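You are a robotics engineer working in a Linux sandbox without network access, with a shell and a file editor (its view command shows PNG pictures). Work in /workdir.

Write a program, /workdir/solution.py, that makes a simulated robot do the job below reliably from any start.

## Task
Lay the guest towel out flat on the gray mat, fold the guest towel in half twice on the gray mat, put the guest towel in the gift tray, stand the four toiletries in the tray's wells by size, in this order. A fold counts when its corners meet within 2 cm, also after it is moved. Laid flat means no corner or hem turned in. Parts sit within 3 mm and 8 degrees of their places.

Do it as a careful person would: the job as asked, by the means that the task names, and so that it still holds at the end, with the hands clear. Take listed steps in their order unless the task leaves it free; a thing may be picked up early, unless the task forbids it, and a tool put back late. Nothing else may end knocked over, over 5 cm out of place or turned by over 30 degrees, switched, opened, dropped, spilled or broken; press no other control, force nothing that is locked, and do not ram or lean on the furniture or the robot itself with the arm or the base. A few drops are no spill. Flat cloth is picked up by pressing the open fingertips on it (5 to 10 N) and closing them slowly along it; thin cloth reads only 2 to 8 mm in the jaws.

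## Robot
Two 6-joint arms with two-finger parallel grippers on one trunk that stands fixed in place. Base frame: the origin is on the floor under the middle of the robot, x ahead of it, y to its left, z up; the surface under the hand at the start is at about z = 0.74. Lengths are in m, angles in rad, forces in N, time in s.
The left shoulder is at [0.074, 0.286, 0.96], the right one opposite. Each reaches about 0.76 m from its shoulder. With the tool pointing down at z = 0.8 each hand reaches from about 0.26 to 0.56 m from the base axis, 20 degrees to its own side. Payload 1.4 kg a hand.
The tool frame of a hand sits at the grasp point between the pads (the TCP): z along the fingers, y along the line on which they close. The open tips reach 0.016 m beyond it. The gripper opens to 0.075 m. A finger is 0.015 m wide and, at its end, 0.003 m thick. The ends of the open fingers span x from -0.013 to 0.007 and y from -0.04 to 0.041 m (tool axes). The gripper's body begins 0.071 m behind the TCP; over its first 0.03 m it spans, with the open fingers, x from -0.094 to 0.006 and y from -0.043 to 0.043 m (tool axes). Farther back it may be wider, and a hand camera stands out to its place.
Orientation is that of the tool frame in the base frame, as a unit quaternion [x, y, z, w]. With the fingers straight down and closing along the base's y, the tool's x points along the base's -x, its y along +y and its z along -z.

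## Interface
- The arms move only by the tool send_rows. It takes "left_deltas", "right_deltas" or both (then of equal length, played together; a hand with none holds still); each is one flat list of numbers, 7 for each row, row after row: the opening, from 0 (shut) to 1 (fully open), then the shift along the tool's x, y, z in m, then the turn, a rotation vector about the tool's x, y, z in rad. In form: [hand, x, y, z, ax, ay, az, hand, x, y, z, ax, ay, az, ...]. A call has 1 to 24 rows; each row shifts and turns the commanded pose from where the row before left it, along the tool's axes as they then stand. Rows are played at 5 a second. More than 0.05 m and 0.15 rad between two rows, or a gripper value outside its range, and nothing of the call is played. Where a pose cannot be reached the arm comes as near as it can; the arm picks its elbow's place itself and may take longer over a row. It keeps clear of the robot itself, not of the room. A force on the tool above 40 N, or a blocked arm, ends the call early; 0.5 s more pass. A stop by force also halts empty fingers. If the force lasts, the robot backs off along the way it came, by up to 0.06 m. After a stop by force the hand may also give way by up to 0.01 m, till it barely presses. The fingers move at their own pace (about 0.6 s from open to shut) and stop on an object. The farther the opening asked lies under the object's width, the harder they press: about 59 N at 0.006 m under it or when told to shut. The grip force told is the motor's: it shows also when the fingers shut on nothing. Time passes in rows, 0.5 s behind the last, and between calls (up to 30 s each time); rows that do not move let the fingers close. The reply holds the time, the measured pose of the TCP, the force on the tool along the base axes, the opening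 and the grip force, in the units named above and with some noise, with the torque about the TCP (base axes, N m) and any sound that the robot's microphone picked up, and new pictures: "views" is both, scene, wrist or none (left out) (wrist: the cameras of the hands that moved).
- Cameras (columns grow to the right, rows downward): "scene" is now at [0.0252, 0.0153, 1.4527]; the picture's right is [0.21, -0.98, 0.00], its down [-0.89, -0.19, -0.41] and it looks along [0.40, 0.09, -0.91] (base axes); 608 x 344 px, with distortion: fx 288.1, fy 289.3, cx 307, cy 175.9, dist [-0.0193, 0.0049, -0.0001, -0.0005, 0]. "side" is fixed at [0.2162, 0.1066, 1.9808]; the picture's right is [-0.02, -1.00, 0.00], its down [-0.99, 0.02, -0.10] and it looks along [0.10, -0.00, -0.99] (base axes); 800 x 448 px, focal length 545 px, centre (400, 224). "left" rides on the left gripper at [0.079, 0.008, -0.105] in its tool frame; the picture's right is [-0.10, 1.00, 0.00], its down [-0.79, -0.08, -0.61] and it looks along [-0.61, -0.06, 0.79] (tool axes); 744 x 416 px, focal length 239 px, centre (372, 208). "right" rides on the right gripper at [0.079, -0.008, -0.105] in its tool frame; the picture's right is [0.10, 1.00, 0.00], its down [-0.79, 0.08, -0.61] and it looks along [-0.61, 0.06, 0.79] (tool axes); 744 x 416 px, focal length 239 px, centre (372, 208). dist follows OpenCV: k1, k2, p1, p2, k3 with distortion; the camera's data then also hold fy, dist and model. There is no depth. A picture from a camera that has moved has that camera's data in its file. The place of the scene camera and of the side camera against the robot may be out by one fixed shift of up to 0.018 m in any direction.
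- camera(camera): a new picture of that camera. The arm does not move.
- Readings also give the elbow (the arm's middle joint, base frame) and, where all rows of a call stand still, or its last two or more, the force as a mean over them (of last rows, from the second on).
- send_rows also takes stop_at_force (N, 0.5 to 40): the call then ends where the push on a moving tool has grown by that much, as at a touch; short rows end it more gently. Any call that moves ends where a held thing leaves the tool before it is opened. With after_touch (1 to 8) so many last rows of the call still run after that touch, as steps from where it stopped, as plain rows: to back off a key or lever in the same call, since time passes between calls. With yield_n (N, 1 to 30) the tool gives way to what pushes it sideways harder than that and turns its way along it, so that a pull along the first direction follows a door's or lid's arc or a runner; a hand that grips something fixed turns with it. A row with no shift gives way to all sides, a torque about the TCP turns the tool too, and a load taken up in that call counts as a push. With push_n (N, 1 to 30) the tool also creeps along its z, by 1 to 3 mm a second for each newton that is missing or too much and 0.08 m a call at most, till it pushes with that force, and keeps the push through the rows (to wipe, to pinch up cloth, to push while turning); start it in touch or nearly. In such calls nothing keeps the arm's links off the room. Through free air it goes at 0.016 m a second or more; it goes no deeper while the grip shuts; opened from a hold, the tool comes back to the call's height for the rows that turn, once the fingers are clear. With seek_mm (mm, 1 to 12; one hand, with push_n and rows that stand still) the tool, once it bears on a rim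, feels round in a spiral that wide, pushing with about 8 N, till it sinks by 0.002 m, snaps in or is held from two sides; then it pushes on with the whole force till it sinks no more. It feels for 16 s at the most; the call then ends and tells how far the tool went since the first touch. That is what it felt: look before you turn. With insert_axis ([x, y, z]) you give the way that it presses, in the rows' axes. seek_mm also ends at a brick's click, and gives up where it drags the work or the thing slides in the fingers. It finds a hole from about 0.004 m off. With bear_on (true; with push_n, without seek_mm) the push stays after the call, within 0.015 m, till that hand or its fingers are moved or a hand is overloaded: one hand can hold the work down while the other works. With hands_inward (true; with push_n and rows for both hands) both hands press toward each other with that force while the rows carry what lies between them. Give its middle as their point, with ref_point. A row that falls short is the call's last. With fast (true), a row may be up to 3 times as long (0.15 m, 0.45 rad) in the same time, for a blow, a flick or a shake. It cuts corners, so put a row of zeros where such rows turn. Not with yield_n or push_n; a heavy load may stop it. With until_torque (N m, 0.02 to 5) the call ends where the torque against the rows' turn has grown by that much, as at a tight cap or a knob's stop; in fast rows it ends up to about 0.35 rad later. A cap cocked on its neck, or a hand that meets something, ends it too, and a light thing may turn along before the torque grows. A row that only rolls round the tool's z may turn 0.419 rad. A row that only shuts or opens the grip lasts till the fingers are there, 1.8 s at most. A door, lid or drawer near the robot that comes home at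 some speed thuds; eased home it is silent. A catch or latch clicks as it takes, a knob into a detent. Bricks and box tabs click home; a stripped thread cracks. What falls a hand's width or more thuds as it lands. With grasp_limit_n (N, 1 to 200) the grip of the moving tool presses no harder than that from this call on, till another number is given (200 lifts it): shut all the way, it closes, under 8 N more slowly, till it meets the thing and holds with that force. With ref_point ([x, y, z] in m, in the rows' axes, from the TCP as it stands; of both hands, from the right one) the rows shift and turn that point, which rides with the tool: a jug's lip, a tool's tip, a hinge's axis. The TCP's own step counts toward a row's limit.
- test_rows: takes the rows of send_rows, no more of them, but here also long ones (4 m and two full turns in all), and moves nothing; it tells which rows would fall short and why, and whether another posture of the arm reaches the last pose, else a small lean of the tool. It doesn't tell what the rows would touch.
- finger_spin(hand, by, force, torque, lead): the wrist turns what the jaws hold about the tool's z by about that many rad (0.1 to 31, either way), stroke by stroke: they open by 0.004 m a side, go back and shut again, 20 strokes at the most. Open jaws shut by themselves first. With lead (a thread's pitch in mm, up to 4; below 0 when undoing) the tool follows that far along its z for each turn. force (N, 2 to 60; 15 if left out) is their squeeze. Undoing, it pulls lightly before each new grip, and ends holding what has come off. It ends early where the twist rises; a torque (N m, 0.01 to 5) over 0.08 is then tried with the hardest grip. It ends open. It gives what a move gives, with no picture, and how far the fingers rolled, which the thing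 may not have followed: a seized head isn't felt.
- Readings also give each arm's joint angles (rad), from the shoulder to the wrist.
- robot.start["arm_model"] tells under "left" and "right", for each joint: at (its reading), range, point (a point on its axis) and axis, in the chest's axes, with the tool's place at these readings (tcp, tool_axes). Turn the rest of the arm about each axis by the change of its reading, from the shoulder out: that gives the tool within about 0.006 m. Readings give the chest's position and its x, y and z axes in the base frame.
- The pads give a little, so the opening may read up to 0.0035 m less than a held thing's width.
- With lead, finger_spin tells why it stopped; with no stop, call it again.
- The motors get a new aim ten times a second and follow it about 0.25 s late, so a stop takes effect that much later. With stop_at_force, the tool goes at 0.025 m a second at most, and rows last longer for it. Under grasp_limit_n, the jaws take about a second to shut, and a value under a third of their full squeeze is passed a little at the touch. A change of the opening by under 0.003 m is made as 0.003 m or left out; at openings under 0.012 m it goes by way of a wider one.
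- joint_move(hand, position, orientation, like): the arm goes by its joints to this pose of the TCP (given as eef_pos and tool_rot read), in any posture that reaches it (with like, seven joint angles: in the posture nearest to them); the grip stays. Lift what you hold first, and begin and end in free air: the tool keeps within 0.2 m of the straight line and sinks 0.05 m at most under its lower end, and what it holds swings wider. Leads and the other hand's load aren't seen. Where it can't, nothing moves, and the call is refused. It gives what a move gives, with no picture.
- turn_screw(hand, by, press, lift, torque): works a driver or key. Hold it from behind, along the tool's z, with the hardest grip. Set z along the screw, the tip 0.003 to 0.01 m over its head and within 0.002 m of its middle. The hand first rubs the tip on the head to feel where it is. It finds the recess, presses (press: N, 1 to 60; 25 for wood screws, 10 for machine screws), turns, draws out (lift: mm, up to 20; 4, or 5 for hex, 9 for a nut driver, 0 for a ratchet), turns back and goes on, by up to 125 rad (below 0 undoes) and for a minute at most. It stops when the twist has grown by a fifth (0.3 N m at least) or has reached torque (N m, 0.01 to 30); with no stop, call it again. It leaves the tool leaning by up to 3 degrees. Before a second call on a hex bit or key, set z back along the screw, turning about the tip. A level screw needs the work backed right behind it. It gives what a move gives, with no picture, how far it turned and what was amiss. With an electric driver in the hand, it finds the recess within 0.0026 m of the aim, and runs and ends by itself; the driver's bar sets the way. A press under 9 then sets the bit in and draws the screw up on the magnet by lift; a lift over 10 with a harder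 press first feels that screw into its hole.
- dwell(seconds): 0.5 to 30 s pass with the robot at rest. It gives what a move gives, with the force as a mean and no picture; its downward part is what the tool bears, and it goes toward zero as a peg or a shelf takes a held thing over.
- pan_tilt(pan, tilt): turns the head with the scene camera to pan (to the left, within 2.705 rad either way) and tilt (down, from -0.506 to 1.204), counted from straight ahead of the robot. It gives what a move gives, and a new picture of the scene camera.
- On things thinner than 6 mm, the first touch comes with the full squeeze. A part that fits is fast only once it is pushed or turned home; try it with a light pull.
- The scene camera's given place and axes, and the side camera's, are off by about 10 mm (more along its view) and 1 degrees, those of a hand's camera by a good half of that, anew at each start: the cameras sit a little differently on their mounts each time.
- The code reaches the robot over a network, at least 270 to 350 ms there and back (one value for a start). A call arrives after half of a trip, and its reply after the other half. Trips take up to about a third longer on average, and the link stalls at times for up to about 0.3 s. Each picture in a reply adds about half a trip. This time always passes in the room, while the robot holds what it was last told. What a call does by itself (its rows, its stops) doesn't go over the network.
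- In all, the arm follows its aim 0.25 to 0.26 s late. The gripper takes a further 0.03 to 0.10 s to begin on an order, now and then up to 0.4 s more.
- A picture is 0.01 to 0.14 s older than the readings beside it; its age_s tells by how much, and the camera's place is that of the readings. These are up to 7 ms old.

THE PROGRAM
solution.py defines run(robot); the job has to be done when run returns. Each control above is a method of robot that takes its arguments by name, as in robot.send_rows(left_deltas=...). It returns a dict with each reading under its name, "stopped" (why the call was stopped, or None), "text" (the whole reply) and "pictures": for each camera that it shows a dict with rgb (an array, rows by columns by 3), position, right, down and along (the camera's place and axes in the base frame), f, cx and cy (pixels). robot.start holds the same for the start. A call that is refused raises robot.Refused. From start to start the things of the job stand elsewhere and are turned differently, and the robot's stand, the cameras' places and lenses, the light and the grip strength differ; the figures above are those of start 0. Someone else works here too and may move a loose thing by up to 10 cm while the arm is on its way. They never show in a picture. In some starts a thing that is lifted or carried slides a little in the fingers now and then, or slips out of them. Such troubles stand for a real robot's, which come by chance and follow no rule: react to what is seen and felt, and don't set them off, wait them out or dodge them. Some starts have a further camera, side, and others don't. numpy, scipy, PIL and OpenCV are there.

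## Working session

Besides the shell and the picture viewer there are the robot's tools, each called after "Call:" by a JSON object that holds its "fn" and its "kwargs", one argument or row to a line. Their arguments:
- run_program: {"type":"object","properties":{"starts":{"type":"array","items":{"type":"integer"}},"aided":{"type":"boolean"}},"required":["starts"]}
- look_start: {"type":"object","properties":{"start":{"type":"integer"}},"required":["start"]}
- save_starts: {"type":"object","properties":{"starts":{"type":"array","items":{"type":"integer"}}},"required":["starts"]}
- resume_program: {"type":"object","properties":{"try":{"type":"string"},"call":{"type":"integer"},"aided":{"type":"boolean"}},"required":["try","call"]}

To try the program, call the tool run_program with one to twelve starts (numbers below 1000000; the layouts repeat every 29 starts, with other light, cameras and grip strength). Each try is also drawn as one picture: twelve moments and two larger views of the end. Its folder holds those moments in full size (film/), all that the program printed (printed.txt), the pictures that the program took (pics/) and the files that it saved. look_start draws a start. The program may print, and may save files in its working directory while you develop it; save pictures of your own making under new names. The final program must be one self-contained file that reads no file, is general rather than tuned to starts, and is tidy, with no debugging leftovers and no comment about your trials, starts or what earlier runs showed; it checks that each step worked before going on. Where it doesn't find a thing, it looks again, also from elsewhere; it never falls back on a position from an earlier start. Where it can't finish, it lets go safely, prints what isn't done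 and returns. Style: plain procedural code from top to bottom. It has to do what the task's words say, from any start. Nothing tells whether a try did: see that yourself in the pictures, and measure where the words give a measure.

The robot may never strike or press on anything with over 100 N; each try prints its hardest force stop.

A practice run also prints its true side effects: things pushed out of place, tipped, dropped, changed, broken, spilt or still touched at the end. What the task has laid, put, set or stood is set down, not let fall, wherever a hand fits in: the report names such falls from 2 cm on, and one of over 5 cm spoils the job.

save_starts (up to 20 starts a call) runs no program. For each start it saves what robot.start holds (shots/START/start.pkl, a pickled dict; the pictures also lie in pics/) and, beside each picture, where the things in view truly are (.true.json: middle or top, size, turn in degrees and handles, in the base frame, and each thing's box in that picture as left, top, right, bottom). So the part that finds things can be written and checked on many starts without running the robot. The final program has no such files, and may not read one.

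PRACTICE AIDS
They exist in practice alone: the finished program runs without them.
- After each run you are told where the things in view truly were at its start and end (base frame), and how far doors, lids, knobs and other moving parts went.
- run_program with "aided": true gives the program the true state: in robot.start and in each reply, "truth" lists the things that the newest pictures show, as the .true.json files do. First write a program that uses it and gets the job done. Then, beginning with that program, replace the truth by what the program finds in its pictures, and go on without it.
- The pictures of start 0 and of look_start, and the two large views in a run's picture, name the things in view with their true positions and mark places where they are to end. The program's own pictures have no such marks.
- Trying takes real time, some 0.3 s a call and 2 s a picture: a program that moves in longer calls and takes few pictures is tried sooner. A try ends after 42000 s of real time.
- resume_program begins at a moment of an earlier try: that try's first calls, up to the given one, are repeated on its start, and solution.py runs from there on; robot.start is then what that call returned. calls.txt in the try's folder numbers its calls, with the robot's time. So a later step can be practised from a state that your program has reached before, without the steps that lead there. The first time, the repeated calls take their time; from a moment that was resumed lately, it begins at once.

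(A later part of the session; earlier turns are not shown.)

```bash
cd /workdir; python tools/ev.py 026 fold2,after,opened,peeled,nipped,over4 | cut -c1-125 | awk '/glide/{h=$1; print h; next} {print}' | grep -vE "at [0-9.]+ [0-9.]+ top [0-9.]+ #[0-9]+ XX" | awk '/span (3[0-9]|2[0-9])\./{next} {print}'; grep -hE "\] (mend |op |lies)" runs/026_start{1175,1265,1329,1359,1391}/log.txt | cut -c1-140
```

```text
1047
1108
1175
   opened       (+0.5 +0.6 0.2) (+1.2 -0.1 0.8) (+0.5 +0.7 1.8) (-2.1 -1.2 2.8) span 3.5 at 49.8 61.2 top 4.6 #134
   fold2        (+0.2 +0.0 0.2) (+1.0 -0.8 0.7) (+0.7 +0.4 1.3) (-1.7 +0.4 2.4) span 2.9 at 50.2 64.6 top 4.7 #137
   peeled       (+1.1 -0.6 0.2) (+1.7 -1.1 0.5) (-0.8 -0.3 0.1) (-2.1 +1.8 2.1) span 4.8 at 49.1 62.5 top 4.4 #163
   opened       (+1.3 -0.4 0.2) (+1.9 -1.4 0.7) (-1.4 -0.3 0.6) (-1.9 +2.2 1.7) span 5.3 at 46.5 64.4 top 4.1 #167
   after mend1  (+0.8 -0.7 0.2) (+1.3 -1.8 0.8) (-1.2 +0.1 0.7) (-0.8 +2.6 2.5) span 4.9 at 46.0 66.3 top 4.0 #170
   nipped       (+1.0 -0.6 0.2) (+1.7 -1.6 0.8) (-1.0 -0.2 0.7) (-1.6 +2.4 2.8) span 5.2 at 47.8 65.4 top 4.1 #178
   over4        (+2.2 -2.6 3.8) (-2.1 -0.7 5.9) (-1.9 +1.1 7.9) (+1.7 +2.3 11.1) span 5.5 at 55.7 14.5 top 18.9 #181
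   opened       (+7.1 -0.7 3.9) (-1.7 -2.4 1.7) (-3.0 -0.1 2.0) (-2.4 +3.1 1.7) span 10.2 at 53.8 9.5 top 7.3 #184
   after tray hem (+8.2 -0.8 3.9) (-0.6 -2.6 1.7) (-3.2 -0.2 1.7) (-4.5 +3.6 1.7) span 13.3 at 53.9 8.2 top 7.1 #187
1201
1226
1265
   opened       (+1.9 +1.1 0.2) (+2.2 +0.1 1.9) (-1.7 -0.3 4.3) (-2.2 -0.8 3.7) span 4.5 at 50.5 66.3 top 5.4 #137
   fold2        (+0.3 +0.2 0.2) (+0.8 -0.7 0.8) (+0.6 -0.0 1.3) (-1.8 +0.6 2.5) span 2.8 at 51.5 71.2 top 4.3 #140
   peeled       (+0.9 +0.1 0.1) (+1.5 -0.6 0.4) (-1.2 -0.6 0.6) (-1.3 +1.1 2.6) span 3.4 at 51.9 69.7 top 3.9 #156
   opened       (+0.8 -0.1 0.2) (+1.2 -1.1 0.8) (+0.0 +0.3 1.3) (-2.1 +1.0 2.2) span 3.9 at 51.9 72.2 top 3.5 #160
   after mend1  (+0.2 -0.1 0.2) (+0.7 -1.2 0.8) (+0.5 +0.0 1.4) (-1.3 +1.2 2.9) span 3.1 at 51.3 74.1 top 3.6 #163
   nipped       (+0.2 -0.2 0.2) (+0.2 -1.4 1.4) (+0.5 +0.0 1.9) (-1.1 +1.5 3.2) span 3.2 at 50.6 73.0 top 4.0 #171
   over4        (-0.8 +1.5 4.2) (+0.9 -1.9 18.3) (+0.9 -0.4 18.4) (-1.1 +1.0 19.1) span 3.8 at 61.3 -5.9 top 23.1 #175
   opened       (-9.5 +2.9 2.3) (+3.4 -2.3 1.6) (+3.4 -0.7 1.9) (+2.6 +0.1 4.0) span 13.9 at 59.7 8.4 top 5.8 #178
   after tray end (-9.4 +2.7 2.2) (+3.5 -2.4 1.7) (+3.4 -0.9 1.7) (+2.5 +0.5 2.6) span 14.0 at 59.9 8.3 top 5.6 #181
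1329
   opened       (+0.5 +0.4 0.3) (+1.6 -0.4 0.8) (+0.1 +1.1 3.0) (-2.3 -1.2 2.0) span 4.0 at 39.9 61.6 top 4.5 #158
   fold2        (-0.9 +0.4 0.4) (+0.2 -0.6 0.6) (+0.8 +1.0 1.1) (-0.2 -0.9 3.4) span 2.1 at 39.5 66.0 top 3.9 #161
   peeled       (-0.7 +0.9 0.1) (+0.3 -0.5 0.1) (+1.0 +0.1 0.1) (-0.7 -0.4 3.5) span 1.9 at 38.1 65.5 top 3.5 #169
   opened       (-0.4 +0.9 0.2) (+0.7 -0.1 0.2) (+0.6 -0.6 0.7) (-1.0 -0.2 3.4) span 1.7 at 38.5 66.6 top 3.4 #173
   after mend1  (-0.9 +0.4 0.2) (+0.3 -0.7 0.3) (+0.4 -0.6 0.9) (+0.2 +0.8 4.0) span 1.6 at 39.1 67.1 top 4.0 #176
   nipped       (-0.8 +0.2 0.1) (-1.2 -1.3 0.7) (+1.2 +1.2 3.0) (+1.0 -0.1 4.3) span 3.5 at 39.9 66.2 top 4.3 #183
   over4        (-2.4 -0.5 3.2) (+2.2 -0.0 18.8) (-0.5 +0.6 19.5) (+0.5 -0.0 21.9) span 4.6 at 34.0 2.7 top 22.9 #186
   opened       (-2.9 -12.6 3.3) (+1.8 +3.1 1.7) (-0.1 +4.6 2.0) (+1.1 +4.9 3.5) span 18.0 at 47.0 3.1 top 6.1 #189
   after tray end (-2.8 -12.9 3.3) (+1.8 +3.0 1.7) (-0.0 +4.6 1.9) (+0.9 +5.2 2.9) span 18.5 at 47.2 3.0 top 6.1 #192
1359
   opened       (+0.5 +0.4 0.2) (+0.8 -0.1 0.8) (+0.9 +0.4 1.4) (-2.2 -0.5 3.4) span 3.2 at 42.9 62.6 top 4.9 #113
   fold2        (+0.3 -0.0 0.2) (+0.6 -0.5 0.8) (+0.8 +0.2 1.5) (-1.7 +0.5 2.7) span 2.5 at 43.5 63.2 top 4.9 #116
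   peeled       (+0.8 -0.0 0.2) (+1.2 -0.5 0.9) (+1.3 +0.2 1.6) (-3.2 +0.4 2.6) span 4.5 at 43.5 63.4 top 4.0 #124
   opened       (+0.2 +0.2 0.2) (+0.6 -0.3 1.0) (+0.6 +0.4 1.7) (-1.3 -0.5 3.0) span 2.1 at 44.7 63.8 top 3.7 #128
   after mend1  (+0.0 +0.1 0.2) (+0.5 -0.4 0.8) (+0.7 +0.3 1.5) (-1.1 +0.0 2.7) span 1.8 at 44.8 64.0 top 3.7 #131
   peeled       (+0.5 +0.3 0.2) (+0.8 -0.1 0.8) (+0.6 +0.6 1.4) (-1.8 -0.7 0.9) span 2.7 at 44.6 64.4 top 3.7 #140
   opened       (+0.3 +0.1 0.2) (+0.6 -0.3 0.7) (+0.5 +0.3 1.4) (-1.4 -0.2 1.3) span 2.0 at 46.0 64.4 top 3.5 #144
   after mend1  (+0.1 -0.1 0.2) (+0.5 -0.6 0.8) (+0.5 +0.0 1.4) (-1.0 +0.6 1.7) span 1.9 at 46.1 66.2 top 3.5 #147
   nipped       (-0.2 -0.1 0.9) (-0.8 -0.5 1.3) (+0.2 -0.6 2.9) (+0.7 +1.1 3.4) span 2.2 at 45.5 64.8 top 4.8 #155
   over4        (+0.6 -0.6 17.5) (-0.1 -1.1 17.3) (-0.2 +0.0 18.8) (-0.4 +1.7 18.1) span 2.8 at 42.3 46.3 top 22.7 #157
   opened       (+1.7 -1.2 0.2) (-0.4 -0.3 0.6) (-0.1 +0.5 2.0) (-1.2 +1.0 1.9) span 3.6 at 44.7 63.9 top 4.8 #160
   after end    (+0.4 -0.4 0.2) (-0.9 -0.2 0.8) (+0.5 +0.0 1.6) (+0.0 +0.5 1.6) span 1.4 at 44.7 65.1 top 4.1 #163
   nipped       (-0.2 +0.0 0.2) (-0.6 -0.8 1.7) (+0.9 +0.2 2.9) (-0.0 +0.6 4.3) span 1.8 at 44.5 63.8 top 4.5 #171
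   over4        (+0.1 -1.4 12.5) (+1.0 +0.0 14.1) (-0.8 +0.9 14.6) (-0.3 +0.5 16.3) span 2.5 at 56.7 1.2 top 16.6 #175
   opened       (+0.2 +0.5 1.7) (+0.7 -0.2 3.1) (-0.7 +0.5 3.9) (-0.4 -0.8 4.6) span 1.6 at 47.8 -3.3 top 7.4 #178
   after tray hem (+0.7 +0.5 1.7) (+0.7 -0.2 2.4) (-0.8 +0.9 2.5) (-0.5 -1.2 2.9) span 2.1 at 47.5 -3.6 top 7.3 #181
1391
   opened       (+0.3 +0.1 0.2) (+1.3 -0.7 1.0) (+0.2 +0.6 2.0) (-1.7 -0.1 1.6) span 3.1 at 52.7 63.6 top 6.0 #145
   fold2        (+0.0 +0.0 0.2) (+1.1 -1.0 0.8) (+0.7 +0.4 1.3) (-1.8 +0.5 1.7) span 3.3 at 53.7 67.7 top 4.0 #148
   peeled       (+1.1 -0.7 0.1) (+1.6 -1.1 0.9) (-0.9 +0.4 1.1) (-1.7 +1.3 0.4) span 4.1 at 53.3 66.0 top 4.2 #155
   opened       (+0.3 +0.3 0.2) (+0.7 -0.7 1.1) (+0.3 -0.4 1.6) (-1.5 +0.7 0.7) span 2.6 at 53.6 67.3 top 4.3 #159
   after mend1  (+0.1 +0.2 0.2) (+0.6 -0.6 1.0) (+0.9 -0.5 1.6) (-1.7 +0.8 1.5) span 2.9 at 53.6 67.5 top 4.3 #162
[354] mend left -1.1544591299468978 [-0.124  -0.9923] -1 [-0.1244  0.2     0.    ] [-0.0047  0.0233] 1
[419] op ('hem', 0.0, 0.045, 1)
[462] lies [-0.013  -0.0344] 0.20063928969435008
[355] mend left -0.7709208787824746 [-0.0844 -0.9964] -1 [0.0155 0.55   0.    ] [-0.0077  0.0233] 1
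[398] op ('end', 0.01, 0.05, -1)
[446] lies [0.0022 0.0207] -0.36288359912759516
[410] mend left -0.711870506159394 [-0.9925 -0.1224] 1 [-4.5897  0.      0.    ] [0.0117 0.0023] 1
[446] op ('end', 0.025, 0.05, -1)
[488] lies [ 0.01   -0.0185] -0.1420038496447642
[283] mend left -1.3119267064859481 [-0.1104 -0.9939] -1 [-0.1107  0.      0.    ] [-0.006   0.0227] 1
[322] mend left -0.9100671617319156 [-0.1465 -0.9892] -1 [-0.1471  0.      0.    ] [0.     0.0153] 1
[360] op ('end', 0.025, 0.05, -1)
[402] op ('hem', 0.035, 0.045, 1)
[446] lies [-0.0258  0.0126] -0.14579317809125225
[356] mend left -0.9681215429110412 [-0.3328 -0.943 ] 1 [-3.5809 -0.15    0.    ] [-0.007  0.024] 1
[396] op ('end', 0.01, 0.05, -1)
```

```bash
cd /workdir; ls; wc -l src/*.py
```

```text
__pycache__
pics
runs
shots
solution.py
src
start0
tmp
tools
   139 src/a_base.py
   116 src/b_move.py
   229 src/c_see.py
   147 src/d_survey.py
    76 src/dev.py
    86 src/e_tray.py
   149 src/f_hand.py
   114 src/g_towel.py
   406 src/h_cloth.py
   177 src/i_fold.py
   139 src/j_things.py
   340 src/k_wells.py
    16 src/l_main.py
    80 src/x10.py
    23 src/x11.py
    65 src/x12.py
   107 src/x2.py
    63 src/x3.py
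    69 src/x4.py
    21 src/x5.py
    33 src/x6.py
    37 src/x7.py
    13 src/x8.py
    25 src/x9.py
    25 src/xp.py
  2695 total
```

```bash
cd /workdir; cat src/a_base.py src/b_move.py
```

```text
import re

import numpy as np
import cv2
from scipy import ndimage
from scipy.spatial import cKDTree
from scipy.spatial.transform import Rotation

HANDS = ("left", "right")
SIDE = {"left": 1.0, "right": -1.0}
UP = np.array([0.0, 0.0, 1.0])
JAW = 0.075
TIP = 0.016
TABLE = 0.74

state = {}


def unit(v):
    v = np.asarray(v, float)
    return v / np.maximum(np.linalg.norm(v, axis=-1, keepdims=True), 1e-12)


def length(v):
    return np.linalg.norm(v, axis=-1)


def turn(vector):
    return cv2.Rodrigues(np.asarray(vector, float))[0]


def turn_vector(matrix):
    return Rotation.from_matrix(matrix).as_rotvec()


def wrap(angle, period=2 * np.pi):
    return (angle + period / 2) % period - period / 2


def heading(v):
    return float(np.arctan2(v[1], v[0]))


def ray(angle):
    return np.stack([np.cos(angle), np.sin(angle)], -1)


def left_of(v):
    return np.asarray(v)[..., 1::-1] * [-1, 1]


def at(xy, z):
    xy = np.asarray(xy, float)[..., :2]
    return np.concatenate([xy, np.zeros_like(xy[..., :1]) + np.asarray(z)[..., None]], -1)


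# ---------------------------------------------------------------- the arms

LOW = np.array([-2.58, -1.535, 0.035, -1.535, 0.035, -2.059])
HIGH = np.array([3.02, 2.059, 3.054, 1.535, 3.106, 2.059])
UPPER_ARM, FOREARM, CROOK = 0.264, np.hypot(0.245, 0.06), np.arctan2(0.06, 0.245)
WRIST = np.array([-0.044, 0.0, -0.1664])


def arm_base(hand):
    return np.array([0.06, 0.3 * SIDE[hand]])


def bearing(hand, p):
    return heading(np.asarray(p)[:2] - arm_base(hand))


def tool_axes(yaw, tilt=0.0, toward=0.0):
    """Fingers down, turned by yaw, then leaned so that they point toward a heading."""
    lean = turn(np.array([np.sin(toward), -np.cos(toward), 0.0]) * tilt)
    return lean @ turn(UP * yaw) @ np.diag([-1.0, 1.0, -1.0])


def joint_angles(hand, p, R):
    """Joint angles for tool poses (any leading shape), and the arm's spare length."""
    wrist = p + R @ WRIST
    d = wrist[..., :2] - arm_base(hand)
    azimuth = np.arctan2(d[..., 1], d[..., 0])
    out = at(ray(azimuth), 0.0)
    across = at(left_of(out), 0.0)
    z = R[..., 2]
    pitch = np.arctan2((z * out).sum(-1), z[..., 2]) % (2 * np.pi)
    hinge = out * np.cos(pitch)[..., None] - UP * np.sin(pitch)[..., None]
    swing = np.arcsin(np.clip((z * across).sum(-1), -1, 1))
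    roll = np.arctan2(-(hinge * R[..., 1]).sum(-1), (hinge * R[..., 0]).sum(-1))
    r = length(d) - 0.02 - 0.074 * np.sin(pitch)
    h = wrist[..., 2] - 0.96 - 0.074 * np.cos(pitch)
    span = np.hypot(r, h)
    bend = np.arccos(np.clip((span ** 2 - UPPER_ARM ** 2 - FOREARM ** 2) / (2 * UPPER_ARM * FOREARM), -1, 1))
    shoulder = np.arctan2(r, h) - np.arctan2(FOREARM * np.sin(bend), UPPER_ARM + FOREARM * np.cos(bend))
    elbow = bend + CROOK
    s = SIDE[hand]
    q = np.stack([-s * azimuth, shoulder, elbow, pitch - shoulder - elbow, np.pi / 2 + s * swing, -s * roll], -1)
    return q, UPPER_ARM + FOREARM - span


def reach_margin(hand, p, R):
    """How far inside its limits the arm is at these poses, in rad; below zero is out of reach."""
    q, spare = joint_angles(hand, p - state["error"][hand][7:10], R)
    q -= state["error"][hand][:6] * [-SIDE[hand], 1, 1, 1, -SIDE[hand], -SIDE[hand]]
    return np.minimum(np.minimum(q - LOW, HIGH - q).min(-1), spare * 10)


def joint_lines(hand, p, R):
    """Each joint's axis, a point on it, and the lever at which the hand's weight bends it."""
    q = joint_angles(hand, p, R)[0]
    out = at(ray(-SIDE[hand] * q[0]), 0.0)
    across = at(left_of(out), 0.0)
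    pitches = np.array([np.pi / 2, q[1], q[1] + q[2] - CROOK, q[1:4].sum(), q[1:4].sum() + np.pi / 2])
    links = np.outer(np.sin(pitches), out) + np.outer(np.cos(pitches), UP)
    points = at(arm_base(hand), 0.96) + np.cumsum(links * [[0.02], [UPPER_ARM], [FOREARM], [0.074], [0]], 0)
    points = np.vstack([at(arm_base(hand), 0.96), points])
    levers = (points[5] + 0.05 * R[:, 2] - points) @ out * [0, 1, 1, 1, 0, 0]
    return [UP, across, across, across, links[4], R[:, 2]], points, levers


def true_pose(hand, p, R, error=None, lines=None):
    """Where the tool really is at a reading; error holds six joint offsets, a sag and a shift."""
    error = state["error"][hand] if error is None else error
    axes, points, levers = lines or joint_lines(hand, p, R)
    for k in range(5, -1, -1):
        bent = turn(axes[k] * (error[k] + error[6] * levers[k]))
        p, R = points[k] + bent @ (p - points[k]), bent @ R
    return p + error[7:10], R


def reading_for(hand, p, R):
    """The reading at which the tool really is at this pose."""
    read_p, read_R = p, R
    for _ in range(4):
        got_p, got_R = true_pose(hand, read_p, read_R)
        read_p, read_R = read_p + p - got_p, turn(turn_vector(R @ got_R.T)) @ read_R
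    return read_p, read_R


# ---------------------------------------------------------------- moving

def reading(hand, reply=None):
    reply = reply or state["reply"]
    return np.array(reply[hand + "_eef_pos"]), Rotation.from_quat(reply[hand + "_tool_rot"]).as_matrix()


def measured(hand):
    return true_pose(hand, *reading(hand))


def fingertip(hand):
    p, R = measured(hand)
    return p + R[:, 2] * TIP


def grip_width(hand):
    return state["reply"][hand + "_grip_width"]


def begin(robot):
    state.clear()
    state.update(robot=robot, reply=robot.start, head=np.zeros(6), cast={}, solids={}, things={})
    state["error"] = {h: np.zeros(13) for h in HANDS}
    state["mount"] = {h: np.zeros(3) for h in HANDS}
    state["sent"] = {h: reading(h) for h in HANDS}
    state["aim"] = {h: reading(h) for h in HANDS}
    state["jaw"] = {h: min(grip_width(h), JAW) for h in HANDS}


def step(p=None, R=None, jaw=None, rows=1):
    """One leg of a path; what is left out stays as it was."""
    return p, R, jaw, rows


def move(paths, speed=0.045, views=None, **options):
    """Play paths of equally many legs, one for each hand that moves; speed is in m a row.

    Returns whether they were played to their end."""
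    fast = speed > 0.045
    spin = 0.33 if fast else 0.125
    poses = {h: [(*state["aim"][h], state["jaw"][h])] for h in paths}
    for legs in zip(*paths.values()):
        ends, count = {}, 1
        for hand, (p, R, jaw, rows) in zip(paths, legs):
            p0, R0, jaw0 = poses[hand][-1]
            shift = np.zeros(3) if p is None else np.asarray(p, float) - p0
            twist = np.zeros(3) if R is None else turn_vector(R0.T @ R)
            ends[hand] = shift, twist, 0.0 if jaw is None else jaw - jaw0
            count = max(count, rows, int(np.ceil(max(length(shift) / speed, length(twist) / spin) - 1e-6)))
        for hand, (shift, twist, widen) in ends.items():
            p0, R0, jaw0 = poses[hand][-1]
            poses[hand] += [(p0 + shift * t, R0 @ turn(twist * t), jaw0 + widen * t)
                            for t in np.arange(1, count + 1) / count]
    total, first, misses = len(next(iter(poses.values()))) - 1, 0, 0
    while first < total:
        last = min(first + 24, total)
        call, sent = dict(options), {}
        for hand, track in poses.items():
            rows, sent[hand] = [], [state["sent"][hand]]
            for before, (p, R, jaw) in zip(track[first:last], track[first + 1:last + 1]):
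                p0, R0 = sent[hand][-1]
                still = length(p - before[0]) < 1e-9 and np.abs(R - before[1]).max() < 1e-9
                p1, R1 = (p0, R0) if still else reading_for(hand, p, R)
                shift, twist = R0.T @ (p1 - p0), turn_vector(R0.T @ R1) * (not still)
                scale = 1 / max(1, length(shift) / (0.149 if fast else 0.0495), length(twist) / (0.44 if fast else 0.148))
                rows += [np.clip(jaw / JAW, 0, 1), *shift * scale, *twist * scale]
                sent[hand].append((p0 + R0 @ shift * scale, R0 @ turn(twist * scale)))
            call[hand + "_deltas"] = [float(v) for v in rows]
        if fast:
            call["fast"] = True
        if views and last == total:
            call["views"] = views
        reply = state["reply"] = state["robot"].send_rows(**call)
        short = {h: int(row) for h, row in re.findall(r"(left|right) hand out of reach.*?row (\d+)", reply["text"])}
        played = min(short.values(), default=last - first)
        for hand, track in poses.items():
            state["sent"][hand] = sent[hand][played]
            state["aim"][hand], state["jaw"][hand] = track[first + played][:2], track[first + played][2]
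            p, R = reading(hand)
            astray = length(p - sent[hand][played][0]) > (0.05 if state["jaw"][hand] == 0 else 0.03)
            if reply["stopped"] or hand in short or "push_n" in options or astray:
                row = np.argmin([length(q - p) + 0.1 * length(turn_vector(R.T @ Q)) - 1e-6 * k
                                 for k, (q, Q) in enumerate(sent[hand])])
                state["sent"][hand] = p, R if hand in short or reply["stopped"] else sent[hand][row][1]
                state["aim"][hand] = true_pose(hand, *state["sent"][hand])
                if reply["stopped"]:
                    state["jaw"][hand] = track[first + max(row, 1)][2]
        first, misses = first + max(played, 1), misses + bool(short)
        if reply["stopped"] or misses > 8:
            return False
    return all(length(state["aim"][h][0] - track[-1][0]) < 0.015 for h, track in poses.items()) or not short


def correct(goals, views=None, gain=1.0):
    """Aim the soft arms past their goals (position and axes) by what they miss.

    Each joint comes to rest from the same side every time, so that its friction repeats."""
    paths = {}
    for hand, (p, R) in goals.items():
        (now_p, now_R), (aim_p, aim_R) = measured(hand), state["aim"][hand]
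        shift, twist = p - now_p, turn_vector(R @ now_R.T)
        aim_p = aim_p + shift * min(gain, 0.04 / max(length(shift), 1e-9))
        aim_R = turn(twist * min(0.8 * gain, 0.15 / max(length(twist), 1e-9))) @ aim_R
        back = true_pose(hand, aim_p, aim_R, np.array([1, -1, -1, 1, -1, 1, 0, 0, 0, 0]) * 0.012)
        paths[hand] = [step(*back, rows=2), step(), step(aim_p, aim_R, rows=2), step(rows=3)]
    return move(paths, views=views)


def settle(goals, within=0.002, tries=2):
    for _ in range(tries):
        off = {h: (p, R) for h, (p, R) in goals.items()
               if length(p - measured(h)[0]) > within or length(turn_vector(R @ measured(h)[1].T)) > 0.025}
        if not off or not correct(off):
            break
```

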